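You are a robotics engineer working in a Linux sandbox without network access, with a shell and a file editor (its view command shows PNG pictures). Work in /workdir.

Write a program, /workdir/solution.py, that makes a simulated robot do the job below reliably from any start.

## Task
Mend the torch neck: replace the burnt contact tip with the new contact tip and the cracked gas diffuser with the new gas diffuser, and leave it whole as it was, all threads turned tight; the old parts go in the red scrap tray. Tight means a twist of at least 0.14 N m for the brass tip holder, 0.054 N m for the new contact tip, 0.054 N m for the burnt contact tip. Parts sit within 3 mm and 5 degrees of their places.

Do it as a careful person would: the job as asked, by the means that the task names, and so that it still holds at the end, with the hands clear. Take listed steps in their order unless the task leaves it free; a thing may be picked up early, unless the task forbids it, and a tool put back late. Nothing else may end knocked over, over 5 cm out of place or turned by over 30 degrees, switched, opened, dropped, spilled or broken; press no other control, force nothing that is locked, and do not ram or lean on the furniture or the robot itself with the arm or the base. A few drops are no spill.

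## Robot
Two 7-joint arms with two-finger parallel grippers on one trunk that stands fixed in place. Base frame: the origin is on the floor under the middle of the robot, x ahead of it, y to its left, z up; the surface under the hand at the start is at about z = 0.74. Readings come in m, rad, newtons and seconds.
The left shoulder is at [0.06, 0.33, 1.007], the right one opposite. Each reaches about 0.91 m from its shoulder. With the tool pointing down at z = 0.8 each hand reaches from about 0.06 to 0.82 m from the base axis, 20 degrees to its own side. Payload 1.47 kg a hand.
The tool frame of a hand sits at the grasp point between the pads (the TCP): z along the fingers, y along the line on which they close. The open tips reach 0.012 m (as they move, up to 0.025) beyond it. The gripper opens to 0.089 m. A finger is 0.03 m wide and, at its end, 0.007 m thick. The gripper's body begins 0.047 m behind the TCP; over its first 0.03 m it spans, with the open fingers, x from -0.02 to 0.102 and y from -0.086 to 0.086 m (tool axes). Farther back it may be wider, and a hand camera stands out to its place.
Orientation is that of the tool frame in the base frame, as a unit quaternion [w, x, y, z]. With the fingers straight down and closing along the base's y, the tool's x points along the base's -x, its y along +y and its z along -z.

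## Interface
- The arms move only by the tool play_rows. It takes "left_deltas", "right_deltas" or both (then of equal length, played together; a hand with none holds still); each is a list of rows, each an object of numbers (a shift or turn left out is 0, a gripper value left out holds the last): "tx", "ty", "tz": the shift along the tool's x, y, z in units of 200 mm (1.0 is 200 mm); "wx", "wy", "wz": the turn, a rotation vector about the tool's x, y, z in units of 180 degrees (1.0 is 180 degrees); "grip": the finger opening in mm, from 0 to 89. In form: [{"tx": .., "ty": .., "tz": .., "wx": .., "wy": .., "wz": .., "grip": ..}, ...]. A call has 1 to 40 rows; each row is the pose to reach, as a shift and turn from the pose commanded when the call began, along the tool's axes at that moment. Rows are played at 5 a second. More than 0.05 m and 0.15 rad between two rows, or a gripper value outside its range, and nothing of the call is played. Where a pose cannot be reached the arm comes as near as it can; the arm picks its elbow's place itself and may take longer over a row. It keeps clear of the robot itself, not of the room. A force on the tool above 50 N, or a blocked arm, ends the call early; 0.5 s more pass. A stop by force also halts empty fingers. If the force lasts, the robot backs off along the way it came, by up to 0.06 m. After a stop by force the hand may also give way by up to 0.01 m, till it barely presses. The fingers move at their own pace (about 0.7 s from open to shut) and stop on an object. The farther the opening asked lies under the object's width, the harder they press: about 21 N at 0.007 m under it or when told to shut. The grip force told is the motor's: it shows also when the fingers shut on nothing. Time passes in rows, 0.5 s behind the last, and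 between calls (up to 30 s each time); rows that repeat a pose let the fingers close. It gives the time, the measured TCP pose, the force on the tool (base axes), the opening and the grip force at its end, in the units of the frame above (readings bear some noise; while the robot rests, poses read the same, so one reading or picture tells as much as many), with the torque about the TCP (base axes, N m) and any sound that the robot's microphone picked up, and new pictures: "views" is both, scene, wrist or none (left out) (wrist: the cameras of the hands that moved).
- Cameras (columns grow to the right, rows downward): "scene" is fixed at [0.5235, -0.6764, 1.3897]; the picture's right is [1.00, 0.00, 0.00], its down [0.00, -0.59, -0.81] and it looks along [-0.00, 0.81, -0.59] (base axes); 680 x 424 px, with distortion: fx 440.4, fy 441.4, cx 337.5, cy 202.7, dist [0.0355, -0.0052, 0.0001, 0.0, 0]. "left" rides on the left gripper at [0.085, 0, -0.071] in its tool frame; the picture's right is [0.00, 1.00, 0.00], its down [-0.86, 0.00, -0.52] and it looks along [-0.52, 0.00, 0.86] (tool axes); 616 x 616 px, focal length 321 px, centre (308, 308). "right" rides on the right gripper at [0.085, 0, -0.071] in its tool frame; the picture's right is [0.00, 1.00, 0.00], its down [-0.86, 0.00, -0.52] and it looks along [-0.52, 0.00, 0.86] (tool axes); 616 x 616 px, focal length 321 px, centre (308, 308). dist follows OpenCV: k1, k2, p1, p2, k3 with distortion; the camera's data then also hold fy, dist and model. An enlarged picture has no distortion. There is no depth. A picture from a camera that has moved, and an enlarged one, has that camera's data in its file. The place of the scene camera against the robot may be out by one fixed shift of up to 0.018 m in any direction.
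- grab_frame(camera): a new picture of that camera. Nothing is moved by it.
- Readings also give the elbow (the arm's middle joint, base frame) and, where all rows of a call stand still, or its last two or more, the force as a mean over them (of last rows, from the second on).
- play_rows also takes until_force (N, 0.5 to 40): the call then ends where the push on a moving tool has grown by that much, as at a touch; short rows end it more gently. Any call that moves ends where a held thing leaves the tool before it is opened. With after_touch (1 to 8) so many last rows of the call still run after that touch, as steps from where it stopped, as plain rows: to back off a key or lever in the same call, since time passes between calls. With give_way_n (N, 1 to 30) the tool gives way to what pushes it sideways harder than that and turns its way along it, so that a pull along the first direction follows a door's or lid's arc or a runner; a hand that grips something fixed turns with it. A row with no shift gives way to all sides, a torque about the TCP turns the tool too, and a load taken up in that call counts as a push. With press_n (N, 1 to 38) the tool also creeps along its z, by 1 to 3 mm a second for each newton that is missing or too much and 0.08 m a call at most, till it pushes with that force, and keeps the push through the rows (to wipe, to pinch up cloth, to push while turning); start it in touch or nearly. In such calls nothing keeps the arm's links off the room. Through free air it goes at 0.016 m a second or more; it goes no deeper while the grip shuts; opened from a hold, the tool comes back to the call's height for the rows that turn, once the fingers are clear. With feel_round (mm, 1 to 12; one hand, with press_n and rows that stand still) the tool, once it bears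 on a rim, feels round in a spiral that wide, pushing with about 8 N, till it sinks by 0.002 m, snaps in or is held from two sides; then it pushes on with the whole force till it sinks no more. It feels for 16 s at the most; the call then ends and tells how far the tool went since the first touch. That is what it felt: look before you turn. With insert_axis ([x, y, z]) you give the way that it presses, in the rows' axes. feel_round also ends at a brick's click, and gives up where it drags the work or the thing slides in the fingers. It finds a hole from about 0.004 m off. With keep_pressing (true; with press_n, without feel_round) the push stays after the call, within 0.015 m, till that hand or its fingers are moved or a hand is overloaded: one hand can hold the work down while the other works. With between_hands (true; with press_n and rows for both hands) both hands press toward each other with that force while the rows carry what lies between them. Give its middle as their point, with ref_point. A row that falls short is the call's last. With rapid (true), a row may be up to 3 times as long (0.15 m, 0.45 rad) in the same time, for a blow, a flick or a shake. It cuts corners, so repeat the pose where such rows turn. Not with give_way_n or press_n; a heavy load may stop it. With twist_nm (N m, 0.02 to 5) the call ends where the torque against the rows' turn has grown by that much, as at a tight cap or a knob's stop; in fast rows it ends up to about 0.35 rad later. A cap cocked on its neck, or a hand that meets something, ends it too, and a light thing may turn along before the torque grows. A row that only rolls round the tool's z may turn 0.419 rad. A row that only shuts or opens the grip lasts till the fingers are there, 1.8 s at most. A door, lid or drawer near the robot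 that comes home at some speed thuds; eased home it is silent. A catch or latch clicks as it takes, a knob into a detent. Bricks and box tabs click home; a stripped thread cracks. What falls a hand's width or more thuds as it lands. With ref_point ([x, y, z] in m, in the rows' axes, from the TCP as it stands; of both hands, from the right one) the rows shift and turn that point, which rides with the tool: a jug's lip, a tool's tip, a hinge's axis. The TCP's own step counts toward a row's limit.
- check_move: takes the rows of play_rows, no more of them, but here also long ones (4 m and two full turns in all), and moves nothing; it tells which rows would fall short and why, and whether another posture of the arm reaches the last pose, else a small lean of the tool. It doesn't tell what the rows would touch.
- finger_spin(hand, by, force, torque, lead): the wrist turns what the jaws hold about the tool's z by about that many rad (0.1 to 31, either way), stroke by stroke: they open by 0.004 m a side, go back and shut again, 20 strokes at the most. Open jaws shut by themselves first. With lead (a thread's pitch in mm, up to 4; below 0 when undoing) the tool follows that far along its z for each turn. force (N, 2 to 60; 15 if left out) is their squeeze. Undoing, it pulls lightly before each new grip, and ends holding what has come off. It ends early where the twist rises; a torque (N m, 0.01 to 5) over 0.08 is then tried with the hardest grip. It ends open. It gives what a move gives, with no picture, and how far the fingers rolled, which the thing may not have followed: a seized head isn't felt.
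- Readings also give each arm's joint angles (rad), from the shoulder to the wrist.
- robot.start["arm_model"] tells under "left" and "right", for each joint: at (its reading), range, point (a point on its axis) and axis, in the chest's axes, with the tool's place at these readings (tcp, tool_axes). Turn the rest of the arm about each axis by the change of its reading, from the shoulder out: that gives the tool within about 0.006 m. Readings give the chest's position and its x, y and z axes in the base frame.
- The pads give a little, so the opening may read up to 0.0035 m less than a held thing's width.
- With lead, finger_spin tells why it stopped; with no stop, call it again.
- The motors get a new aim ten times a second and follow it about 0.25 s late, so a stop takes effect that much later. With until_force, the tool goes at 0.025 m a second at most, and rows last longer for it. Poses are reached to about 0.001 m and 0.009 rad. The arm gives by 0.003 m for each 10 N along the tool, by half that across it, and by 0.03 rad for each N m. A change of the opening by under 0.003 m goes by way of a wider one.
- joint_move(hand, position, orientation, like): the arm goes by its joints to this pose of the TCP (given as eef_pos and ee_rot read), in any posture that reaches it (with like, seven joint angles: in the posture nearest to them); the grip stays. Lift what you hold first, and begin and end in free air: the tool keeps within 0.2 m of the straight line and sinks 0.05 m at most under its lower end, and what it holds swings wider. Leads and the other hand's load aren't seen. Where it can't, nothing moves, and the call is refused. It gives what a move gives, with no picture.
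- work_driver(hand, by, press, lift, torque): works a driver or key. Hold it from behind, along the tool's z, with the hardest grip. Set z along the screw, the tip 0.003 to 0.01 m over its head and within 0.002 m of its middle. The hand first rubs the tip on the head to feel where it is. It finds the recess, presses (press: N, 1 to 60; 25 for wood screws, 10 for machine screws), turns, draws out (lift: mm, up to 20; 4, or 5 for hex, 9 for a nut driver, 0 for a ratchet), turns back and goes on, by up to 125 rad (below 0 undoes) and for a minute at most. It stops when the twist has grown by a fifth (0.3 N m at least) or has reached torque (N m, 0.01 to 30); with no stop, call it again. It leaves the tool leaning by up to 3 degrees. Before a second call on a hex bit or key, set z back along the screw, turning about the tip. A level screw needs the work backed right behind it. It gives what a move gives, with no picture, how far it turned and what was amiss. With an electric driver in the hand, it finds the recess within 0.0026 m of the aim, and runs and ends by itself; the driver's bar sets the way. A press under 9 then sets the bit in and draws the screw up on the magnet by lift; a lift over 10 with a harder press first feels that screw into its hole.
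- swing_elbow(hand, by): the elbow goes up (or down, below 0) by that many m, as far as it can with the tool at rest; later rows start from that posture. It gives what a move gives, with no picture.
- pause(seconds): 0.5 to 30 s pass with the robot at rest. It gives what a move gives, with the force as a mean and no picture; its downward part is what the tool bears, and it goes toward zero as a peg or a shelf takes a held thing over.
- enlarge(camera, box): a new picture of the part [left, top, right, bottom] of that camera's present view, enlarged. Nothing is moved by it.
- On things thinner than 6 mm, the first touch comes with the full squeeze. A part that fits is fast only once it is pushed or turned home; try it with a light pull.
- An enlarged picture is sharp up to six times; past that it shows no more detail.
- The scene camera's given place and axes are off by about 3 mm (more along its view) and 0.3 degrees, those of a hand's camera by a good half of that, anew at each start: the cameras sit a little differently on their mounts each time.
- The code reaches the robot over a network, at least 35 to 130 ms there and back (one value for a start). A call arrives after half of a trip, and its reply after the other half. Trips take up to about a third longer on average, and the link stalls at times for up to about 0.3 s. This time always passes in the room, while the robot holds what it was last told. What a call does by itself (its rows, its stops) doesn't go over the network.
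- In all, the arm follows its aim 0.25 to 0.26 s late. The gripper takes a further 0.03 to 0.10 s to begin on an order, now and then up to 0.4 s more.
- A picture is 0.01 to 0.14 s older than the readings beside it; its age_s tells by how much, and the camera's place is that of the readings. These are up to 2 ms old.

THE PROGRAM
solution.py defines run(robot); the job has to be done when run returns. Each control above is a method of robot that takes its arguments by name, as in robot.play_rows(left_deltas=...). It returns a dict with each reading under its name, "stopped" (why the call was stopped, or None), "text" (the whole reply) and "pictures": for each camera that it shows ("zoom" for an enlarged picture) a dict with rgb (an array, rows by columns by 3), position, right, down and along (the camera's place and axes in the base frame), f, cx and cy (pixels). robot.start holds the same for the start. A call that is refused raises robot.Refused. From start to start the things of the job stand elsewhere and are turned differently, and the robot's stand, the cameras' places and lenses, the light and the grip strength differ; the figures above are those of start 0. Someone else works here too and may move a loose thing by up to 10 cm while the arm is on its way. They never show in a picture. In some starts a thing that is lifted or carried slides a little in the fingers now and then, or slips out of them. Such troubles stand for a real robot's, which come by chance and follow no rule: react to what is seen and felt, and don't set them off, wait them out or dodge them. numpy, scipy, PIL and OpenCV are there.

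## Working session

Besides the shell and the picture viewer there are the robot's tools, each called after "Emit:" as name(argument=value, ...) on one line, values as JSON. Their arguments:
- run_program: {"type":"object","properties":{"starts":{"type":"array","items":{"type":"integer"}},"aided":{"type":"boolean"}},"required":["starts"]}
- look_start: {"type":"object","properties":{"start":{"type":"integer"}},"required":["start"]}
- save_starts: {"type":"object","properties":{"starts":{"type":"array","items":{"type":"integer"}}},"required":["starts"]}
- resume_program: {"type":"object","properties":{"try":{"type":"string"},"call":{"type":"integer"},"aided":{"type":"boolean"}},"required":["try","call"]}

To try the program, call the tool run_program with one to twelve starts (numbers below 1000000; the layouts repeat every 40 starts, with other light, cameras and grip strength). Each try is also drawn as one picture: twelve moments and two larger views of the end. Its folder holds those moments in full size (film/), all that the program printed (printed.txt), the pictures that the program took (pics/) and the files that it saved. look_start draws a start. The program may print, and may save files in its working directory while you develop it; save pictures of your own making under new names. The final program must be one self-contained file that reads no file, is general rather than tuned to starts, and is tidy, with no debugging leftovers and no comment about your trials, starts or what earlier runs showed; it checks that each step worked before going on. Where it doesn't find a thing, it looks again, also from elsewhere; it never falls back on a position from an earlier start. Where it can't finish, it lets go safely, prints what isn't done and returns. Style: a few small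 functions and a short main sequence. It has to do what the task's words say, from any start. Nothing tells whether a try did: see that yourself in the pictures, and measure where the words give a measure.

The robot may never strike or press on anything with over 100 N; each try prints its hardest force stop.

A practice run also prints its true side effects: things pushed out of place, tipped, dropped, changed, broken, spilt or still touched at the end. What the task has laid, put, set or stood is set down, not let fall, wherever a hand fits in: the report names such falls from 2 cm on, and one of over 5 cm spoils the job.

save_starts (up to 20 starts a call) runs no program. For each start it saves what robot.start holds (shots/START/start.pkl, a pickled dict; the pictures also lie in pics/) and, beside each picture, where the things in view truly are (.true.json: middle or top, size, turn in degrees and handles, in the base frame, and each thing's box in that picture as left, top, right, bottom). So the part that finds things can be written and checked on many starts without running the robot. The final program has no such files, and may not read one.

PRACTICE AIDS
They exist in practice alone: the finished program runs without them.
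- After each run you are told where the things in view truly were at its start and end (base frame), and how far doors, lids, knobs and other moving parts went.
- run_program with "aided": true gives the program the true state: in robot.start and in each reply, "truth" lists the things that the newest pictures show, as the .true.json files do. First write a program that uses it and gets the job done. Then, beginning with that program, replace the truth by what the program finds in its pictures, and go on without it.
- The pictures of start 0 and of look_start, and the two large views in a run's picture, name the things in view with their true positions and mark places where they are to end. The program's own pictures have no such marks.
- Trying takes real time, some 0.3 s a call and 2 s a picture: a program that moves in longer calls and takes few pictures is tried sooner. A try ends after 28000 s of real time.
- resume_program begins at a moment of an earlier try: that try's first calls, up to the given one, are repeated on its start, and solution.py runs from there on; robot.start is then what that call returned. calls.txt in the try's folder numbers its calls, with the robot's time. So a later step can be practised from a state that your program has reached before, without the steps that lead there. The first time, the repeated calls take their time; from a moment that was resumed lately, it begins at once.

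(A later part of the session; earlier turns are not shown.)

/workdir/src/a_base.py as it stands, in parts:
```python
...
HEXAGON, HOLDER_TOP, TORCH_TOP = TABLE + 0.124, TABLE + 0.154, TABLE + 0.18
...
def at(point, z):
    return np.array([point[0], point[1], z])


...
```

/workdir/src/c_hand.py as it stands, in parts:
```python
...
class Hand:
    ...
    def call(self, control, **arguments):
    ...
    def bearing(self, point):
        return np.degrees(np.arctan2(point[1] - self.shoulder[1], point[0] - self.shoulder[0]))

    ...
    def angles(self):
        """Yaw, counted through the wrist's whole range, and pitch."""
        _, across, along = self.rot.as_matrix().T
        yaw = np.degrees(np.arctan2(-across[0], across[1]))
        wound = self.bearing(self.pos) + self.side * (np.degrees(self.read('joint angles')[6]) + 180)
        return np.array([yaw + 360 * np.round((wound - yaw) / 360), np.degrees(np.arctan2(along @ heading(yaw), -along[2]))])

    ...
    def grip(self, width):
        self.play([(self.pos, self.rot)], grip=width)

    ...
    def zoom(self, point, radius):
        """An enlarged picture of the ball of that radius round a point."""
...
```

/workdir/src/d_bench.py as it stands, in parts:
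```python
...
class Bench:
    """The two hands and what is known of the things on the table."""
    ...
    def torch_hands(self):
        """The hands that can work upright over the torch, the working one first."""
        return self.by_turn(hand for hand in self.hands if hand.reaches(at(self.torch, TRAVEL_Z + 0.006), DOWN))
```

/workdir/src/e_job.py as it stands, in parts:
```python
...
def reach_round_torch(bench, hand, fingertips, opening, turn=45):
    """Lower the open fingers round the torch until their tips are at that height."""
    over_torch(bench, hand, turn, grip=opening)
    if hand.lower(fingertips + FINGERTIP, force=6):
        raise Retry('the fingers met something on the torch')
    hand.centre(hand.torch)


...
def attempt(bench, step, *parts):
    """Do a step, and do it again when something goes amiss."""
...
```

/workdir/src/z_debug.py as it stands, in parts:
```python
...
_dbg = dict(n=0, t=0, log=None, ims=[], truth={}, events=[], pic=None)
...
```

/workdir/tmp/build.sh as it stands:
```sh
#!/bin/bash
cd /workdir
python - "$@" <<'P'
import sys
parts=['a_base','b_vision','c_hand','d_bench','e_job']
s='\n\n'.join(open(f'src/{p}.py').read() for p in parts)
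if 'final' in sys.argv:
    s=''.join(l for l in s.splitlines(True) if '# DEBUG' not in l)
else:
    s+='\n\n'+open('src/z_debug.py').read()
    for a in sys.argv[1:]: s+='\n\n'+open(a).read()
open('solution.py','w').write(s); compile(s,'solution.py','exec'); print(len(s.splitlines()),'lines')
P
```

```bash
cd /workdir && cat > tmp/x4.py <<'P'
def probe(hand, label, sign, limits, span, rate=0.5):
    out, y0 = [], hand.angles[0]
    for lim in limits:
        r = hand.call('play_rows', **{hand.name + '_deltas': [dict(wz=sign * d / 180) for d in np.arange(rate, span + 0.01, rate)]}, twist_nm=lim)
        out.append(f"{lim}:{y0 - hand.angles[0]:.1f}{'S' if r['stopped'] else '-'}({r[hand.name + '_torque'][2]:.2f})")
    print(label, ' '.join(out))

def true_yaw(bench, hand, name):
    hand.zoom(at(bench.torch, 0.88), 0.05)
    return _dbg['truth'].get(name, {}).get('yaw')

def run(robot):
    bench = Bench(robot)
    attempt(bench, survey); attempt(bench, remove_nozzle); attempt(bench, scrap, bench.old_diffuser)
    hand = bench.torch_hands()[0]
    reach_round_torch(bench, hand, HEXAGON + 0.0015, 0.032, turn=120 - hand.side * hand.bearing(bench.torch) % 60)
    hand.grip(0)
    print('yaw', true_yaw(bench, hand, 'brass tip holder'))
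    probe(hand, 'tighten', 1, [0.06, 0.09, 0.12, 0.15, 0.18, 0.21], 15)
    print('yaw', true_yaw(bench, hand, 'brass tip holder'))
    probe(hand, 'loosen', -1, [0.05, 0.07, 0.09, 0.11, 0.13, 0.16, 0.2], 5)
    print('yaw', true_yaw(bench, hand, 'brass tip holder'))
    probe(hand, 'back', -1, [0.3], 20, 1)
    print('yaw', true_yaw(bench, hand, 'brass tip holder'))
    probe(hand, 'tighten', 1, [0.06, 0.06, 0.06, 0.09, 0.12, 0.15, 0.18, 0.21, 0.24], 20)
    print('yaw', true_yaw(bench, hand, 'brass tip holder'))
    hand.grip(0.032)
    part = bench.old_tip
    reach_round_torch(bench, hand, part.seat + part.hold, part.opening, turn=150)
    hand.grip(0)
    print('tip yaw', true_yaw(bench, hand, 'burnt contact tip'))
    probe(hand, 'tip tighten', 1, [0.04, 0.05, 0.06, 0.07, 0.08, 0.09], 15)
    print('tip yaw', true_yaw(bench, hand, 'burnt contact tip'))
    probe(hand, 'tip loosen', -1, [0.04, 0.05, 0.06, 0.07, 0.08, 0.09], 5)
    print('tip yaw', true_yaw(bench, hand, 'burnt contact tip'))
    hand.grip(0.03)
P
tmp/build.sh tmp/x4.py
```

```text
1224 lines
```

Emit:
run_program(starts=[4,21], aided=true)

```text
start 4: the program ran to its end; ended at 225 s after 148 calls; force stops 0; side effects: none; picture: runs/026_start4/film.png
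truly, at the start (base frame, m): new gas diffuser middle [0.496, 0.042, 0.749], turned 128.0 degrees; new contact tip middle [0.512, -0.158, 0.756], turned 90.0 degrees; copper nozzle middle [0.595, -0.1, 0.879], turned -90.0 degrees; burnt contact tip middle [0.595, -0.1, 0.904], turned -90.0 degrees; neck scrap tray top [0.595, -0.306, 0.744], turned -88.0 degrees
truly, at the end (base frame, m): brown insulator middle [0.595, -0.1, 0.86], turned -93.0 degrees; new gas diffuser middle [0.496, 0.042, 0.749], turned 128.0 degrees; brass tip holder middle [0.595, -0.1, 0.879], turned -101.0 degrees; new contact tip middle [0.512, -0.158, 0.756], turned 90.0 degrees; copper nozzle middle [0.435, -0.059, 0.78], turned -83.0 degrees; burnt contact tip middle [0.595, -0.1, 0.904], turned -100.0 degrees; cracked gas diffuser middle [0.596, -0.328, 0.753], turned -158.0 degrees; neck scrap tray top [0.595, -0.306, 0.744], turned -88.0 degrees; red scrap tray middle [0.595, -0.306, 0.752], turned -88.0 degrees; leaflet middle [0.847, -0.225, 0.873], turned -80.0 degrees
yaw -90.0
tighten 0.06:0.3S(-0.01) 0.09:0.7S(-0.05) 0.12:1.3S(-0.07) 0.15:2.7S(-0.01) 0.18:5.5S(-0.08) 0.21:8.0S(0.04)
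yaw -97.0
loosen 0.05:-0.3S(0.01) 0.07:-0.6S(0.02) 0.09:-0.8S(0.03) 0.11:-1.2S(0.10) 0.13:-1.5S(0.00) 0.16:-2.3S(0.07) 0.2:-6.8-(-0.11)
yaw -91.0
back 0.3:-20.0-(0.00)
yaw -71.0
tighten 0.06:11.1S(-0.04) 0.06:11.7S(-0.04) 0.06:12.1S(-0.02) 0.09:14.8S(0.00) 0.12:19.4S(-0.04) 0.15:22.5S(0.04) 0.18:24.6S(-0.08) 0.21:27.1S(-0.03) 0.24:29.6S(0.02)
yaw -100.0
tip yaw -100.0
tip tighten 0.04:0.4S(-0.01) 0.05:0.9S(0.00) 0.06:1.7S(-0.04) 0.07:2.5S(-0.02) 0.08:4.3S(0.02) 0.09:14.5S(0.05)
tip yaw -102.0
tip loosen 0.04:-0.5S(0.03) 0.05:-1.0S(0.03) 0.06:-1.4S(0.00) 0.07:-2.3S(0.07) 0.08:-3.5S(-0.03) 0.09:-8.2S(0.08)
tip yaw -100.0

start 21: the program ran to its end; ended at 231 s after 173 calls; force stops 0; side effects: none; picture: runs/026_start21/film.png
truly, at the start (base frame, m): new gas diffuser middle [0.606, -0.099, 0.749], turned 1.0 degrees; new contact tip middle [0.574, 0.075, 0.756], turned 165.0 degrees; copper nozzle middle [0.545, 0.0, 0.879], turned -90.0 degrees; burnt contact tip middle [0.545, 0.0, 0.904], turned -90.0 degrees; neck scrap tray top [0.431, -0.096, 0.744], turned -68.0 degrees
truly, at the end (base frame, m): brown insulator middle [0.545, 0.0, 0.86], turned -93.0 degrees; new gas diffuser middle [0.606, -0.099, 0.749], turned 1.0 degrees; brass tip holder middle [0.545, 0.0, 0.879], turned -100.0 degrees; new contact tip middle [0.574, 0.075, 0.756], turned 165.0 degrees; copper nozzle middle [0.364, 0.062, 0.78], turned -86.0 degrees; burnt contact tip middle [0.545, 0.0, 0.904], turned -100.0 degrees; cracked gas diffuser middle [0.439, -0.116, 0.753], turned -154.0 degrees; neck scrap tray top [0.431, -0.096, 0.744], turned -68.0 degrees; red scrap tray middle [0.431, -0.096, 0.752], turned -68.0 degrees; leaflet middle [0.795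, 0.054, 0.873], turned -96.0 degrees
yaw -90.0
tighten 0.06:0.3S(-0.08) 0.09:0.7S(-0.05) 0.12:1.7S(0.01) 0.15:2.9S(0.02) 0.18:5.9S(-0.11) 0.21:8.5S(0.02)
yaw -98.0
loosen 0.05:-0.3S(0.06) 0.07:-0.7S(0.03) 0.09:-0.9S(0.03) 0.11:-1.1S(0.04) 0.13:-1.3S(0.03) 0.16:-2.2S(0.08) 0.2:-6.7-(-0.12)
yaw -92.0
back 0.3:-20.0-(-0.04)
yaw -72.0
tighten 0.06:10.1S(0.03) 0.06:14.2S(-0.07) 0.06:14.6S(-0.06) 0.09:15.1S(0.00) 0.12:19.3S(-0.04) 0.15:22.5S(-0.06) 0.18:24.6S(0.00) 0.21:26.7S(-0.03) 0.24:29.0S(0.05)
yaw -100.0
tip yaw -99.0
tip tighten 0.04:0.4S(0.01) 0.05:0.7S(-0.02) 0.06:0.9S(0.01) 0.07:1.3S(-0.02) 0.08:1.7S(-0.02) 0.09:1.9S(0.00)
tip yaw -100.0
tip loosen 0.04:-0.4S(0.06) 0.05:-1.3S(0.09) 0.06:-1.7S(0.02) 0.07:-2.2S(-0.02) 0.08:-3.0S(0.05) 0.09:-4.0S(0.05)
tip yaw -100.0
```

```bash
cd /workdir; ls; wc -l src/*.py; cat tmp/build.sh; cat src/a_base.py
```

```text
bak
pics
runs
shots
solution.py
src
start0
tmp
   57 src/a_base.py
  203 src/b_vision.py
  222 src/c_hand.py
  250 src/d_bench.py
  399 src/e_job.py
   45 src/z_debug.py
 1176 total
#!/bin/bash
cd /workdir
python - "$@" <<'P'
import sys
parts=['a_base','b_vision','c_hand','d_bench','e_job']
s='\n\n'.join(open(f'src/{p}.py').read() for p in parts)
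if 'final' in sys.argv:
    s=''.join(l for l in s.splitlines(True) if '# DEBUG' not in l)
else:
    s+='\n\n'+open('src/z_debug.py').read()
    for a in sys.argv[1:]: s+='\n\n'+open(a).read()
open('solution.py','w').write(s); compile(s,'solution.py','exec'); print(len(s.splitlines()),'lines')
P
"""Mends the torch neck: swaps the contact tip and the gas diffuser and tightens every thread."""
from collections import namedtuple
from functools import cached_property
from itertools import chain, product

import cv2
import numpy as np
from scipy import ndimage
from scipy.spatial.transform import Rotation as Rot

UP = np.array([0.0, 0.0, 1.0])
DOWN = Rot.from_quat([0, 1, 0, 0])
TABLE = 0.74
BLOCK_TOP, TRAY_RIM = TABLE + 0.011, TABLE + 0.025
HEXAGON, HOLDER_TOP, TORCH_TOP = TABLE + 0.124, TABLE + 0.154, TABLE + 0.18
TRAVEL_Z = TORCH_TOP + 0.08
TRAY_SIZE = np.array([0.118, 0.088])
THREAD_PITCH = 1.25
FINGERTIP = 0.025
FINGER_ROW = 358
CELL = 0.002
CLEAR_MATCH, GOOD_MATCH, FAIR_MATCH, FAINT_MATCH = 0.6, 0.5, 0.42, 0.3

Pose = namedtuple('Pose', 'middle axis')


class Stuck(Exception):
    """A step cannot be finished."""


class Retry(Exception):
    """Something went amiss that a fresh look and another go may mend."""


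def orient(yaw, pitch=0.0):
    """Tool orientation: turned by yaw about the vertical, leaning by pitch toward its camera (degrees)."""
    return Rot.from_euler('ZY', [yaw, -pitch], degrees=True) * DOWN


def at(point, z):
    return np.array([point[0], point[1], z])


def apart(a, b):
    return float(np.hypot(a[0] - b[0], a[1] - b[1]))


def unit(vectors):
    return vectors / np.maximum(np.linalg.norm(vectors, axis=-1, keepdims=True), 1e-12)


def heading(degrees):
    return np.array([np.cos(np.radians(degrees)), np.sin(np.radians(degrees)), 0.0])


def stands(axis):
    return abs(axis[2]) > 0.99
```

```bash
cd /workdir; cat src/b_vision.py
```

```text
class View:
    """A picture with the place and axes of its camera; offset is the mount's error in the camera's axes."""

    def __init__(self, picture, offset=np.zeros(3)):
        self.rgb, self.f = picture['rgb'], picture['f']
        self.centre = np.array([picture['cx'], picture['cy']]) - 0.5
        self.axes = np.array([picture['right'], picture['down'], picture['along']]).T
        self.pos = picture['position'] + self.axes @ offset
        self.widened = {}

    def pixel(self, points):
        local = (np.asarray(points) - self.pos) @ self.axes
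        return self.centre + self.f * local[..., :2] / np.maximum(local[..., 2:], 1e-3)

    def ground(self, pixels, z):
        """Where the rays through these pixels meet the level z."""
        flat = (np.asarray(pixels, float) - self.centre) / self.f
        rays = np.concatenate([flat, np.ones_like(flat[..., :1])], -1) @ self.axes.T
        return self.pos + rays * (z - self.pos[2]) / np.minimum(rays[..., 2:], -1e-3)

    def inside(self, pixels, margin=2):
        return np.all((pixels > margin) & (pixels < np.array(self.rgb.shape[1::-1]) - 1 - margin), axis=-1)

    def hull(self, points):
        """The mask of the pixels that these points enclose."""
        corners = cv2.convexHull(self.pixel(points).astype(np.int32))
        return cv2.fillConvexPoly(np.zeros(self.rgb.shape[:2], np.uint8), corners, 1) > 0

    @cached_property
    def smooth(self):
        return cv2.GaussianBlur(np.sqrt(self.rgb.astype(np.float32) + 4), (0, 0), 1.1)

    def sample(self, pixels):
        return cv2.remap(self.smooth, pixels.astype(np.float32), None, cv2.INTER_CUBIC, borderMode=cv2.BORDER_REPLICATE)

    @cached_property
    def ridges(self):
        """For eight directions, how clearly each pixel lies on an edge that faces that way (0 to 1)."""
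        gx, gy = cv2.Sobel(self.smooth, -1, 1, 0), cv2.Sobel(self.smooth, -1, 0, 1)
        xx, xy, yy = (gx * gx).sum(2), (gx * gy).sum(2), (gy * gy).sum(2)
        maps = []
        for angle in np.arange(8) * 22.5:
            c, s, _ = heading(angle).tolist()
            across = np.sqrt(np.abs(c * c * xx + 2 * c * s * xy + s * s * yy))
            along = np.sqrt(np.abs(xx + yy - across ** 2))
            line = cv2.line(np.zeros((5, 5), np.uint8), (round(2 - 2 * c), round(2 - 2 * s)),
                            (round(2 + 2 * c), round(2 + 2 * s)), 1)
            clear = np.maximum(across - 1.2 * along - 0.5, 0) / (across + 0.7)
            maps.append(clear * (across >= cv2.dilate(across, line)))
        return maps

    def edge_score(self, pixels, normals, slack):
        """How well these pixels lie on edges with these normals, give or take slack pixels."""
        if slack not in self.widened:
            box = np.ones((2 * slack + 1,) * 2, np.uint8)
            self.widened[slack] = np.array([np.pad(cv2.blur(cv2.dilate(m, box), (slack | 1,) * 2), 1) for m in self.ridges])
        maps = self.widened[slack]
        way = np.round(np.arctan2(normals[:, 1], normals[:, 0]) * 8 / np.pi).astype(int) % 8
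        u, v = (np.clip(pixels[..., i] + 1.5, 0, maps.shape[2 - i] - 1).astype(np.int32) for i in (0, 1))
        return maps[way, v, u].mean(-1)


class Shape:
    """A turned body, given by the corners (radius, height) of its half section in mm, anticlockwise."""

    def __init__(self, *corners):
        corners = np.array(corners, float)
        self.radius, self.length = corners.max(0) / 1000
        self.section = np.zeros((int(self.length * 2e4) + 3, int(self.radius * 2e4) + 3), np.uint8)
        cv2.fillPoly(self.section, [np.round(corners * 20 + [0, 1]).astype(np.int32)], 1)
        self.section = cv2.erode(self.section, np.ones((5, 5), np.uint8), borderValue=0)
        self.corners = corners / 1000 - [0, self.length / 2]
        self.faces = unit(np.roll(self.corners, -1, 0) - self.corners)[:, ::-1] * [1, -1]

    def rest_height(self, axis):
        """How high its middle lies when it rests on a level surface with this axis."""
        return (self.corners @ [np.hypot(*axis[:2]), -axis[2]]).max()

    def hides(self, points, eye):
        steps = np.r_[0.0003, 0.0006, np.arange(0.001, self.length + self.radius, 0.0007)]
        rays = points[:, None] + unit(eye - points)[:, None] * steps[:, None]
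        rows = np.clip((rays[..., 2] + self.length / 2) * 2e4 + 1, 0, self.section.shape[0] - 1).astype(int)
        columns = np.minimum(np.hypot(rays[..., 0], rays[..., 1]) * 2e4, self.section.shape[1] - 1).astype(int)
        return self.section[rows, columns].any(1)

    def edges(self, pose, eye):
        """Points along the outline and the sharp rims as seen from eye, and their directions."""
        toward = eye - pose.middle
        front = unit(toward - (toward @ pose.axis) * pose.axis + 1e-9)
        frame = np.array([front, np.cross(pose.axis, front), pose.axis])
        eye, spacing, points, ways = frame @ toward, self.radius / 8, [], []
        for i, (r, z) in enumerate(self.corners):
            before, after = self.faces[i - 1], self.faces[i]
            turn = np.linspace(0, 2 * np.pi, max(12, int(2 * np.pi * r / spacing)), endpoint=False)
            c, s = np.cos(turn), np.sin(turn)
            facing = [n[0] * (eye[0] * c - r) + n[1] * (eye[2] - z) > 0 for n in (before, after)]
            edge = (facing[0] != facing[1]) | (facing[0] & (before @ after < 0.3))
            points.append(np.c_[r * c, r * s, z + 0 * c][edge])
            ways.append(np.c_[-s, c, 0 * c][edge])
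            run = self.corners[(i + 1) % len(self.corners)] - (r, z)
            grazing = (r - after[1] / max(after[0], 1e-6) * (eye[2] - z)) / eye[0]
            count = int(np.linalg.norm(run) / spacing * unit(eye)[0])
            for side in (-1, 1) if after[0] > 0.5 and abs(grazing) < 1 and count else ():
                outward = np.array([[grazing, side * np.sqrt(1 - grazing ** 2), 0], UP])
                points.append(((r, z) + np.outer(np.arange(count) + 0.5, run / count)) @ outward)
                ways.append(np.tile(unit(run) @ outward, (count, 1)))
        points, ways = np.vstack(points), np.vstack(ways)
        shown = ~self.hides(points, eye)
        return pose.middle + points[shown] @ frame, ways[shown] @ frame


class Pinched:
    """A shape between the pads, which cover its edges where it is widest."""

    def __init__(self, shape, across):
        self.shape, self.across = shape, across

    def edges(self, pose, eye):
        points, ways = self.shape.edges(pose, eye)
        free = np.abs((points - pose.middle) @ self.across) < self.shape.radius - 0.0007
        return points[free], ways[free]


def shifts(*vectors):
    return np.c_[np.reshape(vectors, (-1, 3)), np.zeros((len(vectors), 3))]


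def turns(*vectors):
    return np.roll(shifts(*vectors), 3, axis=1)


def moved(pose, motion):
    return Pose(pose.middle + motion[:3], Rot.from_rotvec(motion[3:]).apply(pose.axis))


def outline(shape, view, pose, motions):
    """The shape's edge pixels, their normals, and how each pixel goes with each of the motions."""
    points, ways = shape.edges(pose, view.pos)
    pixels = view.pixel(points)
    normals = unit(view.pixel(points + 1e-4 * ways) - pixels)[:, ::-1] * [1, -1]
    nudges = motions[:, None, :3] + np.cross(motions[:, None, 3:], points - pose.middle)
    return pixels, normals, (view.pixel(points + 0.01 * nudges) - pixels) / 0.01


def search(shape, view, pose, motions):
    """The pose, within the span of the motions, whose outline lies best on the picture's edges."""
    window, gone = np.inf, np.zeros(len(motions))
    while window > 3:
        pixels, normals, flow = outline(shape, view, pose, motions)
        _, spans, ways = np.linalg.svd((flow * normals).sum(2).T / np.sqrt(len(pixels)), full_matrices=False)
        reach = np.minimum(1.3 * spans, window)
        slack = next(s for s in (1, 2, 4, 8, 16, 32, 64) if np.prod(2 * (reach // s) + 1) < 6000)
        grid = np.array(list(product(*(np.arange(-(r // slack), r // slack + 1) for r in reach))))
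        grid = grid * slack / spans @ ways
        grid = grid[np.abs(grid + gone).max(1) < 1.1]
        every = slice(None, None, 1 + len(pixels) // 150)
        tried = pixels[every].astype(np.float32) + np.tensordot(grid.astype(np.float32), flow[:, every].astype(np.float32), 1)
        best = grid[np.argmax(view.edge_score(tried, normals[every], slack) - 0.01 * ((grid + gone) ** 2).sum(1))]
        pose, gone, window = moved(pose, best @ motions), gone + best, min(3 * slack, window / 2)
    return pose


def polish(shape, view, pose, motions):
    """Pull the outline onto the nearest edges; returns the pose and how well it is borne out (0 to 1)."""
    gone = np.zeros(len(motions))
    for reach in (5, 4, 3, 2.5, 2.5):
        pixels, normals, flow = outline(shape, view, pose, motions)
        steps = np.arange(-reach - 0.5, reach + 0.6, 0.25)
        colours = view.sample(pixels[:, None] + steps[:, None] * normals[:, None])
        slopes = np.linalg.norm(colours[:, 4:] - colours[:, :-4], axis=2)
        peak = slopes.argmax(1)
        found = (peak > 0) & (peak < slopes.shape[1] - 1) & view.inside(pixels)
        weights = found * slopes.max(1) ** 2 / (slopes.max(1) ** 2 + 0.04)
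        effect, misses = (flow * normals).sum(2).T, steps[peak + 2]
        change = np.zeros(len(motions))
        for _ in range(6):
            trust = 0.3 * weights / (1 + ((misses - effect @ change) / (reach / 4)) ** 2)
            change = np.linalg.solve(effect.T * trust @ effect + np.eye(len(motions)), effect.T * trust @ misses - gone)
        pose, gone = moved(pose, change @ motions), gone + change
    pixels, normals, _ = outline(shape, view, pose, motions)
    return pose, float(view.edge_score(pixels, normals, 2))


def fit(shape, view, pose, wide, fine=np.zeros((0, 6))):
    """Find a shape near a pose: searched for along the wide motions, then polished along the fine ones too."""
    return polish(shape, view, search(shape, view, pose, wide), np.vstack([wide, fine]))


def best_of(fits):
    """The best of some (pose, match) pairs, taken one by one until a match is clear."""
    best = (None, 0.0)
    for found in fits:
        if found[1] >= best[1]:
            best = found
        if best[1] > CLEAR_MATCH:
            break
    return best


NOZZLE_SHAPE = Shape((10.6, 0), (13.45, 0), (13.45, 59.5), (9.95, 80.8), (7.9, 80.8), (10.6, 59.5))
DIFFUSER_SHAPE = Shape((8.1, 0), (9.3, 0), (10, 0.7), (10, 17.6), (9.3, 18.3), (8.1, 18.3), (7.2, 17.4), (7.2, 0.9))
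TIP_SHAPE = Shape((0.6, 0), (3.2, 0), (4, 1.2), (4, 6.8), (5.45, 6.8), (6.05, 7.4), (6.05, 25.4), (3.8, 32.4),
                  (3.1, 33.1), (0.6, 33.1))
```

```bash
cd /workdir; cat src/c_hand.py src/d_bench.py
```

```text
class Part:
    """A loose part. Heights: seat, of its foot on the torch over the table; hold, of the fingertips over its
    foot when it is taken standing; waist, of the point over its foot where it is pinched when it lies."""

    def __init__(self, name, shape, colour, seat, hold, waist):
        self.name, self.shape, self.colour = name, shape, colour
        self.seat, self.hold, self.waist, self.width = TABLE + seat, hold, waist, 2 * shape.radius
        self.opening, self.play = self.width + 0.014, shape.length / 80
        self.pose, self.last_seen, self.on_torch, self.doubtful = None, None, False, []

    def seated(self, torch, height=0.0):
        """Its pose on a torch at that place, so far above its seat."""
        return Pose(at(torch, self.seat + height + self.shape.length / 2), UP)

    def doubt(self, why):
        """Forget its pose, so that it is sought elsewhere first."""
        self.doubtful.append(self.pose.middle)
        self.pose = None
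        return Retry(f'the {self.name} {why}')


class Hand:
    """One arm with its gripper and camera."""

    def __init__(self, robot, name, readings):
        self.robot, self.name, self.readings = robot, name, readings
        self.side = 1 if name == 'left' else -1
        self.shoulder = np.array(readings['chest position']) + readings['arm_model'][name]['point'][0]
        first = View(readings['pictures'][name])
        self.lens = (self.rot.inv().apply(first.pos - self.pos), self.rot.inv().as_matrix() @ first.axes, first)
        self.grey = np.median(first.rgb[100:FINGER_ROW].reshape(-1, 3), axis=0)
        self.home = {'position': self.pos.tolist(), 'orientation': self.read('ee_rot').tolist(),
                     'like': self.read('joint angles').tolist()}
        self.offset, self.still, self.torch, self.load, self.held = np.zeros(3), True, None, None, None

    def call(self, control, **arguments):
        try:
            reply = getattr(self.robot, control)(**arguments)
        except self.robot.Refused as refusal:
            raise Retry(f'the robot refused a move: {refusal}')
        self.readings.update(reply)
        self.still = control in ('pause', 'grab_frame', 'enlarge')
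        trace(self, control, arguments, reply)  # DEBUG
        return reply

    def read(self, what):
        return np.array(self.readings[f'{self.name}_{what}'])

    @property
    def pos(self):
        return self.read('eef_pos')

    @property
    def rot(self):
        return Rot.from_quat(np.roll(self.read('ee_rot'), -1))

    @property
    def width(self):
        return float(self.read('gripper_width'))

    def bearing(self, point):
        return np.degrees(np.arctan2(point[1] - self.shoulder[1], point[0] - self.shoulder[0]))

    @property
    def angles(self):
        """Yaw, counted through the wrist's whole range, and pitch."""
        _, across, along = self.rot.as_matrix().T
        yaw = np.degrees(np.arctan2(-across[0], across[1]))
        wound = self.bearing(self.pos) + self.side * (np.degrees(self.read('joint angles')[6]) + 180)
        return np.array([yaw + 360 * np.round((wound - yaw) / 360), np.degrees(np.arctan2(along @ heading(yaw), -along[2]))])

    def wind(self, yaw, point):
        """The same yaw within the wrist's range at that point, or None in the wrist's dead sector."""
        turn = self.side * (yaw - self.bearing(point)) % 360
        return self.bearing(point) + self.side * turn if 24 < turn < 325 else None

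    def reaches(self, pos, rot):
        along = rot.apply(UP)
        wrist = pos - 0.247 * along - self.shoulder
        depth = wrist @ along
        stretch = np.hypot(depth, np.linalg.norm(wrist - depth * along) - 0.076)
        return 0.22 < stretch < 0.636 and wrist[0] > 0.1 and wrist[1] * self.side > -0.52

    def holds(self, part):
        return -0.0045 < self.width - part.width < 0.003

    def rest(self):
        """Wait till the arm and the fingers are still, and make sure that the load is still there."""
        if not self.still:
            self.call('pause', seconds=0.5)
        if self.load and not self.holds(self.load):
            part, self.load = self.load, None
            part.last_seen, part.on_torch = self.pos, apart(self.pos, self.torch) < 0.05
            raise Retry(f'the {part.name} slipped out of the fingers')

    def play(self, poses, grip=None, **options):
        """Play poses given in the base frame as rows; returns why they stopped, or None."""
        back, rows = self.rot.inv(), []
        for pos, rot in poses:
            steps = np.r_[back.apply(pos - self.pos) / 0.2, (back * rot).as_rotvec() / np.pi]
            rows.append(dict(zip(('tx', 'ty', 'tz', 'wx', 'wy', 'wz'), steps.tolist())))
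            if grip is not None:
                rows[-1]['grip'] = round(grip * 1000, 1)
        stopped = self.call('play_rows', **{f'{self.name}_deltas': rows}, **options)['stopped']
        if self.load and (stopped or not self.holds(self.load)):
            self.rest()
        return stopped

    def glide(self, pos, angles=None, step=0.04, **options):
        """Go along a straight line, step m a row; returns why it stopped early, or None."""
        while True:
            here, now = self.pos, self.angles
            turn = np.zeros(2) if angles is None else angles - now
            count = int(max(np.linalg.norm(pos - here) / step, np.abs(turn).sum() / 7.5)) + 1
            shares = np.arange(1, min(count, 22) + 1) / count
            poses = [(here + s * (pos - here), self.rot if angles is None else orient(*(now + s * turn))) for s in shares]
            stopped = self.play(poses, **options)
            progress = np.linalg.norm(self.pos - here) / step + np.abs(self.angles - now).sum() / 7.5
            if stopped or count <= 22 or progress < 8:
                return stopped

    def is_at(self, pos, angles):
        return np.linalg.norm(pos - self.pos) < 0.0025 and np.abs(self.angles - angles).max() < 1.5

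    def move(self, pos, angles, grip=None, **options):
        """Go to a pose through free air; an arm that cannot get there rises and takes up its first posture."""
        for _ in range(3):
            if not self.is_at(pos, angles) or (grip and abs(self.width - grip) > 0.003):
                self.glide(pos, angles, grip=grip, **options)
        if not self.is_at(pos, angles):
            self.glide(at(self.pos, TRAVEL_Z + 0.07), step=0.025)
            if self.pos[2] > TRAVEL_Z + 0.04:
                self.call('joint_move', hand=self.name, **self.home)
            raise Retry(f'the {self.name} hand did not get where it was sent')

    def centre(self, point):
        """Close in on the vertical through a point by small nudges, as the joints move in steps."""
        for _ in range(6):
            self.rest()
            if apart(self.pos, point) < 0.0005:
                break
            self.glide(self.pos + 0.6 * at(point - self.pos, 0))

    def clear_height(self):
        """The height at which the hand and its load pass over the torch."""
        hang = 0 if self.load is None else self.load.shape.length / 2 + self.held.middle[2]
        return max(TRAVEL_Z, TORCH_TOP + 0.035 + hang)

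    def rise(self):
        if self.pos[2] < self.clear_height() - 0.005:
            self.glide(at(self.pos, self.clear_height()), step=0.025)

    def travel(self, pos, angles, **options):
        """Rise and cross above everything on the table, to end over pos; wide turns are made upright."""
        self.rise()
        z, (yaw, pitch) = max(pos[2], self.clear_height()), self.angles
        if abs(angles[0] - yaw) > 35 and max(abs(angles[1]), abs(pitch)) > 20:
            for point, turn in (self.pos, yaw), (pos, angles[0]):
                self.move(at(self.shoulder + 0.48 * heading(self.bearing(point)), z), (turn, 0))
        self.move(at(pos, z), angles, **options)

    def lower(self, z, force=4, step=0.005):
        """Go straight down to z, or only until something is touched; tells whether something was."""
        return bool(self.glide(at(self.pos, z), step=step, until_force=force))

    def grip(self, width):
        self.play([(self.pos, self.rot)], grip=width)

    def seize(self, part, pose):
        """Shut the fingers on a part that has this pose; they centre it between them."""
        self.grip(0)
        if not self.holds(part):
            self.grip(part.opening)
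            raise Retry(f'the fingers missed the {part.name}')
        middle, axis = self.to_tool(pose)
        self.load, self.held = part, Pose(middle * [1, 0, 1], unit(axis * [1, 0, 1]))
        part.pose, part.on_torch, part.doubtful = None, False, []

    def release(self):
        part, self.load = self.load, None
        part.pose = None if part.on_torch else self.to_base(self.held)
        self.grip(self.width + 0.012)

    def to_tool(self, pose):
        return Pose(self.rot.inv().apply(pose.middle - self.pos), self.rot.inv().apply(pose.axis))

    def to_base(self, pose):
        return Pose(self.pos + self.rot.apply(pose.middle), self.rot.apply(pose.axis))

    def upright_pitch(self):
        """The pitch at which the load stands upright."""
        x, _, z = self.held.axis
        return np.degrees(np.arctan2(-x, -z))

    def look(self):
        self.rest()
        return View(self.call('grab_frame', camera=self.name)['pictures'][self.name], self.offset)

    def zoom(self, point, radius):
        """An enlarged picture of the ball of that radius round a point."""
        self.rest()
        place, axes, lens = self.lens
        local = (self.rot.inv().apply(point - self.pos) - place) @ axes - self.offset
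        half = int(np.clip(lens.f * radius / local[2], 52, 300))
        u, v = np.clip(lens.centre + lens.f * local[:2] / local[2], half, len(lens.rgb) - half).astype(int).tolist()
        reply = self.call('enlarge', camera=self.name, box=[u - half, v - half, u + half, v + half])
        return View(reply['pictures']['zoom'], self.offset)

    def inspect(self):
        """Look at the load and note how it sits in the fingers; tells whether it sits as it did."""
        length, expected, (x, y, z) = self.load.shape.length, self.to_base(self.held), self.rot.as_matrix().T
        view, shape = self.zoom(expected.middle, 0.55 * length + 0.016), Pinched(self.load.shape, y)
        near = np.vstack([shifts(0.001 * x, 0.0015 * y, 0.002 * z), turns(0.03 * y)])
        far = np.vstack([shifts(0.003 * x, 0.0015 * y, 0.004 * z), turns(0.08 * y)])
        slides = product(np.arange(0.003, 0.45 * length, 0.007), (0, 0.16, -0.16, 0.32, -0.32))
        guesses = (search(shape, view, moved(expected, np.r_[-drop * UP, tilt * y]), far) for drop, tilt in slides)
        pose, match = best_of(fit(shape, view, guess, near) for guess in chain([expected], guesses))
        same = np.linalg.norm(np.array([x, z]) @ (pose.middle - expected.middle)) < 0.003 and pose.axis @ expected.axis > 0.999
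        show('inspect', self, self.load, view, pose, match, same)  # DEBUG
        if match > FAIR_MATCH and not same:
            self.held = Pose(self.to_tool(pose).middle * [1, 0, 1], self.to_tool(pose).axis)
        return match > FAIR_MATCH and same
GRID = np.stack(np.meshgrid(np.arange(0.16, 0.92, CELL), np.arange(-0.56, 0.62, CELL), indexing='ij'), -1)


def colour_masks(rgb, grey):
    """Which pixels are copper, red, blue, white, or grey to black, judged against the table's grey."""
    tone = cv2.GaussianBlur(rgb.astype(np.float32), (0, 0), 0.7) / grey + 0.01
    r, g, b = np.moveaxis(tone, 2, 0)
    masks = {'copper': (r > 1.25 * g) & (g > 1.22 * b) & (r > 0.33) & (r < 2.6 * g),
             'red': (r > 2.2 * g) & (g < 1.3 * b) & (r > 0.3),
             'blue': (b > 1.4 * r) & (b > 1.18 * g) & (b > 0.25)}
    masks['grey'] = masks['black'] = (tone.max(2) < 0.55) & (b < 1.6 * r) & (r < 2.2 * g)
    plain = ~np.any(list(masks.values()), axis=0)
    around = cv2.blur(g * plain, (45, 45)) / (cv2.blur(plain * 1.0, (45, 45)) + 1e-6)
    masks['white'] = plain & (g > 1.17 * around) & (r > b)
    return masks


def has_colour(part, view, pose, grey):
    """Whether the picture shows the part's colour within its outline."""
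    inside = view.hull(part.shape.edges(pose, view.pos)[0])
    r, g, b = np.percentile(view.rgb[inside] / grey, 65, axis=0) if inside.any() else np.zeros(3)
    say(f'   colour {part.name} {r:.2f} {g:.2f} {b:.2f}')  # DEBUG
    return {'copper': g > 0.33 and r > 1.4 * b, 'white': b > 0.63 and r < 1.5 * b, 'grey': b < 0.63, 'black': g < 0.37}[part.colour]


def from_above(view, mask, z):
    """A picture's mask as a map over GRID, for things at the level z."""
    pixels = view.pixel(np.dstack([GRID, np.full(GRID.shape[:2], z)])).astype(np.float32)
    return cv2.remap(mask.astype(np.uint8), pixels, None, cv2.INTER_NEAREST) > 0


def blobs(mask):
    """The points of each connected patch of a map."""
    labels, _ = ndimage.label(ndimage.binary_closing(mask), np.ones((3, 3)))
    return [GRID[box][labels[box] == i + 1] for i, box in enumerate(ndimage.find_objects(labels))]


def column(middle, radius, top, foot=TABLE):
    """Points on an upright cylinder."""
    ring = np.array([at(middle, 0) + radius * heading(a) for a in range(0, 360, 30)])
    return np.vstack([ring + z * UP for z in np.arange(top, foot, -0.012)])


def gripper_boxes(opening):
    """Boxes (lowest and highest corner, tool frame) that enclose the gripper."""
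    half, knuckle = opening / 2, 0.055 + 0.4 * opening
    finger = [((-0.015, half, 0.015), (0.015, half + 0.008, FINGERTIP)),
              ((-0.015, half, -0.012), (0.015, half + 0.014, 0.016)),
              ((-0.015, half, -0.028), (0.015, half + 0.021, -0.012))]
    body = [((-0.018, -knuckle, -0.075), (0.018, knuckle, -0.028)), ((-0.028, -0.052, -0.07), (0.034, 0.052, -0.045)),
            ((-0.038, -0.052, -0.15), (0.038, 0.052, -0.07)), ((-0.055, -0.018, -0.117), (0, 0.018, -0.08)),
            ((0.07, -0.017, -0.1), (0.108, 0.017, -0.065)), ((0, -0.012, -0.13), (0.08, 0.012, -0.08)),
            ((-0.045, -0.045, -0.3), (0.045, 0.045, -0.15))]
    return np.sort(np.vstack([finger, np.array(finger) * [1, -1, 1], body]), axis=1)


def gaps(boxes, points):
    """The distance of each point from each box."""
    return np.linalg.norm(np.maximum(np.maximum(boxes[:, 0] - points[:, None], points[:, None] - boxes[:, 1]), 0), axis=2)


class Bench:
    """The two hands and what is known of the things on the table."""

    def __init__(self, robot):
        readings = dict(robot.start)
        self.hands = [Hand(robot, name, readings) for name in ('right', 'left')]
        self.hand = self.hands[0]
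        self.nozzle = Part('nozzle', NOZZLE_SHAPE, 'copper', seat=0.0987, hold=0.026, waist=0.04)
        self.old_tip = Part('burnt contact tip', TIP_SHAPE, 'black', seat=0.1475, hold=0.011, waist=0.02)
        self.new_tip = Part('new contact tip', TIP_SHAPE, 'copper', seat=0.1475, hold=0.011, waist=0.02)
        self.old_diffuser = Part('cracked gas diffuser', DIFFUSER_SHAPE, 'grey', seat=0.134, hold=0.004, waist=0.018)
        self.new_diffuser = Part('new gas diffuser', DIFFUSER_SHAPE, 'white', seat=0.134, hold=0.004, waist=0.018)
        self.parts = [self.nozzle, self.old_tip, self.old_diffuser, self.new_tip, self.new_diffuser]
        self.torch = self.tray = self.view = self.masks = None
        self.blue = np.zeros(GRID.shape[:2], bool)

    def by_turn(self, hands):
        """These hands, the working one first."""
        return sorted(hands, key=lambda hand: hand is not self.hand)

    def park(self, hand):
        place = np.array([0.36, 0.43 * hand.side, 1.08])
        if np.linalg.norm(hand.pos - place) > 0.02:
            hand.travel(place, (60 * hand.side, 0))

    def use(self, hand):
        """Make room for this hand."""
        self.park(self.hands[hand is self.hands[0]])
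        self.hand = hand
        return hand

    def look(self):
        """Take a picture with the working hand and note the blue things in it; tells whether it shows the tray."""
        view = self.view = self.hand.look()
        clear = np.zeros(view.rgb.shape[:2], bool)
        clear[:FINGER_ROW - 70 * bool(self.hand.load)] = True
        self.masks = {name: mask & clear for name, mask in colour_masks(view.rgb, self.hand.grey).items()}
        seen = from_above(view, clear, BLOCK_TOP)
        self.blue[seen] = from_above(view, self.masks['blue'], BLOCK_TOP)[seen]
        red = cv2.morphologyEx(self.masks['red'].astype(np.uint8), cv2.MORPH_CLOSE, np.ones((9, 9), np.uint8))
        red = from_above(view, red, TRAY_RIM) & from_above(view, red, TABLE + 0.008)
        patches = [patch for patch in blobs(red) if len(patch) * CELL ** 2 > 0.001]
        if patches:
            middle, size, turn = cv2.minAreaRect(np.vstack(patches).astype(np.float32) * 1000)
            say(f'   tray {np.round(middle)} {np.round(size)} {turn:.0f}')  # DEBUG
            if np.abs(np.sort(size)[::-1] / 1000 - TRAY_SIZE).max() < 0.014:
                self.tray = Pose(at(middle, 0) / 1000, heading(turn + 90 * (size[1] > size[0])))
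                return True
        return False

    def scan(self):
        """Look over the table from one place after another."""
        for hand in self.by_turn(self.hands)[:1 if self.hand.load else 2]:
            for x, y, z, yaw in (0.49, 0.06, 1.15, 0), (0.5, 0.24, 1.13, 15), (0.34, 0.1, 1.15, 0), (0.56, 0.14, 1.07, 90):
                self.use(hand).travel(np.array([x, y * hand.side, z]), (yaw * hand.side, 0))
                yield self.look()

    def find_tray(self):
        if not (self.look() or any(self.scan())):
            raise Retry('the tray is nowhere to be seen')

    def tray_margin(self, point):
        """How far a point lies inside the tray's outline."""
        if self.tray is None:
            return -1
        away = at(point, 0) - self.tray.middle
        return (TRAY_SIZE / 2 - np.abs([away @ self.tray.axis, away @ np.cross(UP, self.tray.axis)])).min()

    def floor(self, point):
        """The height of what a part rests on at this point."""
        ahead, aside = (at(point, 0) - self.torch)[:2]
        on_plate = -0.03 < ahead < 0.085 and abs(aside) < 0.04
        return TABLE + (0.004 if self.tray_margin(point) > 0 else 0.006 * on_plate)

    def spot_torch(self):
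        """Find the nozzle as an upright streak of copper in the latest picture."""
        levels = np.linspace(self.nozzle.seat + 0.008, TORCH_TOP - 0.008, 7)
        votes = ndimage.gaussian_filter(np.mean([from_above(self.view, self.masks['copper'], z) for z in levels], axis=0), 3)
        if votes.max() > 0.6:
            pose = self.nozzle.seated(GRID[np.unravel_index(votes.argmax(), votes.shape)])
            view = self.hand.zoom(pose.middle, 0.06)
            pose, support = fit(NOZZLE_SHAPE, view, pose, shifts(*np.diag([0.015, 0.015, 0.005])))
            show('torch', self.hand, self.nozzle, view, pose, support)  # DEBUG
            if support > FAIR_MATCH:
                self.torch = at(pose.middle, 0)

    def resting(self, part, place, axis):
        return Pose(at(place, self.floor(place) + part.shape.rest_height(axis)), axis)

    def fit_resting(self, part, view, place, axis, spread):
        """Fit a part that stands, lies or leans about so, near the line of sight through a place."""
        place = view.ground(view.pixel(place), self.resting(part, place, axis).middle[2])
        swings = [0.2 * UP, 0.15 * unit(np.cross(UP, axis))][:0 if stands(axis) else 1 if abs(axis[2]) < 0.05 else 2]
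        wide = np.vstack([shifts(*np.eye(3)[:2] * spread), turns(*swings)])
        return fit(part.shape, view, Pose(place, axis), wide, shifts(UP * (0.003 if self.hand.torch is None else 0.0003)))

    def examine(self, part, place, axes, spread):
        """The part's pose, if an enlarged picture shows it near that place with about one of these axes, or leaning."""
        view = self.hand.zoom(place, 0.55 * part.shape.length + spread + 0.008)
        pose, match = best_of(self.fit_resting(part, view, place, axis, spread) for axis in axes)
        if FAINT_MATCH < match < CLEAR_MATCH:
            hinge = unit(np.cross(pose.middle - view.pos, pose.axis))
            tilted = Rot.from_rotvec(np.outer(np.radians(range(15, 360, 15)), hinge)).apply(pose.axis)
            leaning = best_of(self.fit_resting(part, view, pose.middle, axis, spread) for axis in tilted if 0.1 < abs(axis[2]) < 0.97)
            if leaning[1] > match + 0.08:
                pose, match = leaning
        show('examine', self.hand, part, view, pose, match)  # DEBUG
        sightline = self.hand.rot.inv().apply(np.linspace(view.pos, pose.middle, 150) - self.hand.pos)
        in_sight = gaps(gripper_boxes(self.hand.width)[:6], sightline).min() > 0
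        enough = match > (FAIR_MATCH if len(axes) == 1 else GOOD_MATCH)
        return pose if enough and in_sight and has_colour(part, view, pose, self.hand.grey) else None

    def candidates(self, part):
        """Where the latest picture has patches of the part's colour and size, the likeliest first."""
        level, expected = TABLE + 0.35 * part.shape.length + 0.004, self.torch - [0.1, 0, 0] if part.last_seen is None else part.last_seen
        head = column(self.torch, 0.015, TORCH_TOP, TABLE + 0.075)
        patches = blobs(from_above(self.view, self.masks[part.colour] & ~self.view.hull(head), level))
        places = [at(patch.mean(0), level) for patch in patches if 0.12 < len(patch) * CELL ** 2 / (part.width * part.shape.length) < 3]
        taken = [other.pose.middle for other in self.parts if other.pose and other is not part] + part.doubtful
        places = [place for place in places if place[0] < self.torch[0] + 0.22 and all(apart(place, other) > 0.015 for other in taken)]
        return sorted(places, key=lambda place: apart(place, expected) + 4 * max(place[0] - self.torch[0] - 0.11, 0))

    def spot(self, part):
        """Look for a loose part where it was, then wherever else the latest picture suggests."""
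        if part.pose:
            part.last_seen = part.pose.middle
            part.pose = self.examine(part, part.last_seen, [part.pose.axis], 0.008)
        for place in self.candidates(part)[:4]:
            part.pose = part.pose or self.examine(part, place, [UP, *map(heading, range(0, 360, 20)), -UP], 0.008 + 0.15 * part.shape.length)
        return part.pose is not None

    def find(self, part):
        """Look for a loose part from where the hand is, then from all over the table."""
        self.look()
        if not (self.spot(part) or any(self.spot(part) for _ in self.scan())):
            part.doubtful = []
            raise Retry(f'the {part.name} is nowhere to be seen')

    def obstacles(self, but=None):
        """Points on everything that stands on the table."""
        points = [column(self.torch, 0.014, TORCH_TOP), column(self.torch + [0.02, 0, 0], 0.014, TABLE + 0.08),
                  column(self.torch + [0.04, 0, 0], 0.02, TABLE + 0.05)]
        blue = GRID[::2, ::2][ndimage.binary_opening(self.blue)[::2, ::2]]
        points.append(np.c_[blue, np.full(len(blue), BLOCK_TOP)])
        if self.tray:
            sides = np.array([self.tray.axis, np.cross(UP, self.tray.axis)]) * TRAY_SIZE[:, None] / 2
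            rim = np.array([(a, b)[::way] for a in np.linspace(-1, 1, 21) for b in (-1, 1) for way in (1, -1)]) @ sides
            points += [self.tray.middle + rim + z * UP for z in (TRAY_RIM, TRAY_RIM - 0.012)]
        for part in self.parts:
            if part.pose and part is not but:
                ends = [part.pose.middle + share * part.shape.length * part.pose.axis for share in (-0.4, 0, 0.4)]
                points += [column(end, part.shape.radius, max(end[2], TABLE) + part.shape.radius) for end in ends]
        return np.vstack(points)

    def clearance(self, tcp, rot, opening, obstacles):
        """The least gap that the gripper keeps, here and straight above; the leaflet leans away behind the work."""
        boxes = gripper_boxes(opening)
        local = rot.inv().apply(obstacles[np.linalg.norm((obstacles - tcp)[:, :2], axis=1) < 0.25] - tcp)
        corners = tcp + rot.apply(np.array([corner for box in boxes for corner in product(*box.T)]))
        leaflet = max(self.torch[0] + 0.1, tcp[0] + 0.035) + 0.65 * (corners[:, 2] - TABLE) - corners[:, 0]
        return min(gaps(boxes, local).min(initial=1), leaflet.min(), corners[48:, 2].min() - TABLE)

    def plan(self, hands, options, part):
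        """The cheapest (hand, tcp, angles) among the options (cost, tcp, yaw, pitch) that is in reach and clear."""
        obstacles, best, least = self.obstacles(part), None, np.inf
        for hand, (cost, tcp, yaw, pitch) in product(hands, options):
            yaw = hand.wind(yaw, tcp)
            if yaw is None:
                continue
            cost += abs(yaw - hand.angles[0]) / 400 + 0.3 * (hand is not self.hand)
            rot = orient(yaw, pitch)
            if cost < least and hand.reaches(tcp, rot) and hand.reaches(at(tcp, TRAVEL_Z), rot):
                gap = self.clearance(tcp, rot, part.opening, obstacles)
                cost += 100 * max(0.014 - gap, 0)
                if gap > 0.002 and cost < least:
                    best, least = (hand, tcp, (yaw, pitch)), cost
        return best

    def free_spots(self, part):
        """Places on the robot's side of the torch, the roomiest and nearest first."""
        obstacles = self.obstacles(part)
        spots = [self.torch + [x, y, 0] for x in np.arange(-0.24, -0.01, 0.02) for y in np.arange(-0.24, 0.25, 0.02)]
        room = [min(np.linalg.norm((obstacles - spot)[:, :2], axis=1).min(), 0.11) for spot in spots]
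        merit = [r - 0.1 * apart(spot, self.hand.pos) - 0.1 * abs(spot[1]) for r, spot in zip(room, spots)]
        return [spots[i] for i in np.argsort(merit)[::-1] if room[i] > 0.04 and spots[i][0] > 0.34]

    def torch_hands(self):
        """The hands that can work upright over the torch, the working one first."""
        return self.by_turn(hand for hand in self.hands if hand.reaches(at(self.torch, TRAVEL_Z + 0.006), DOWN))
```

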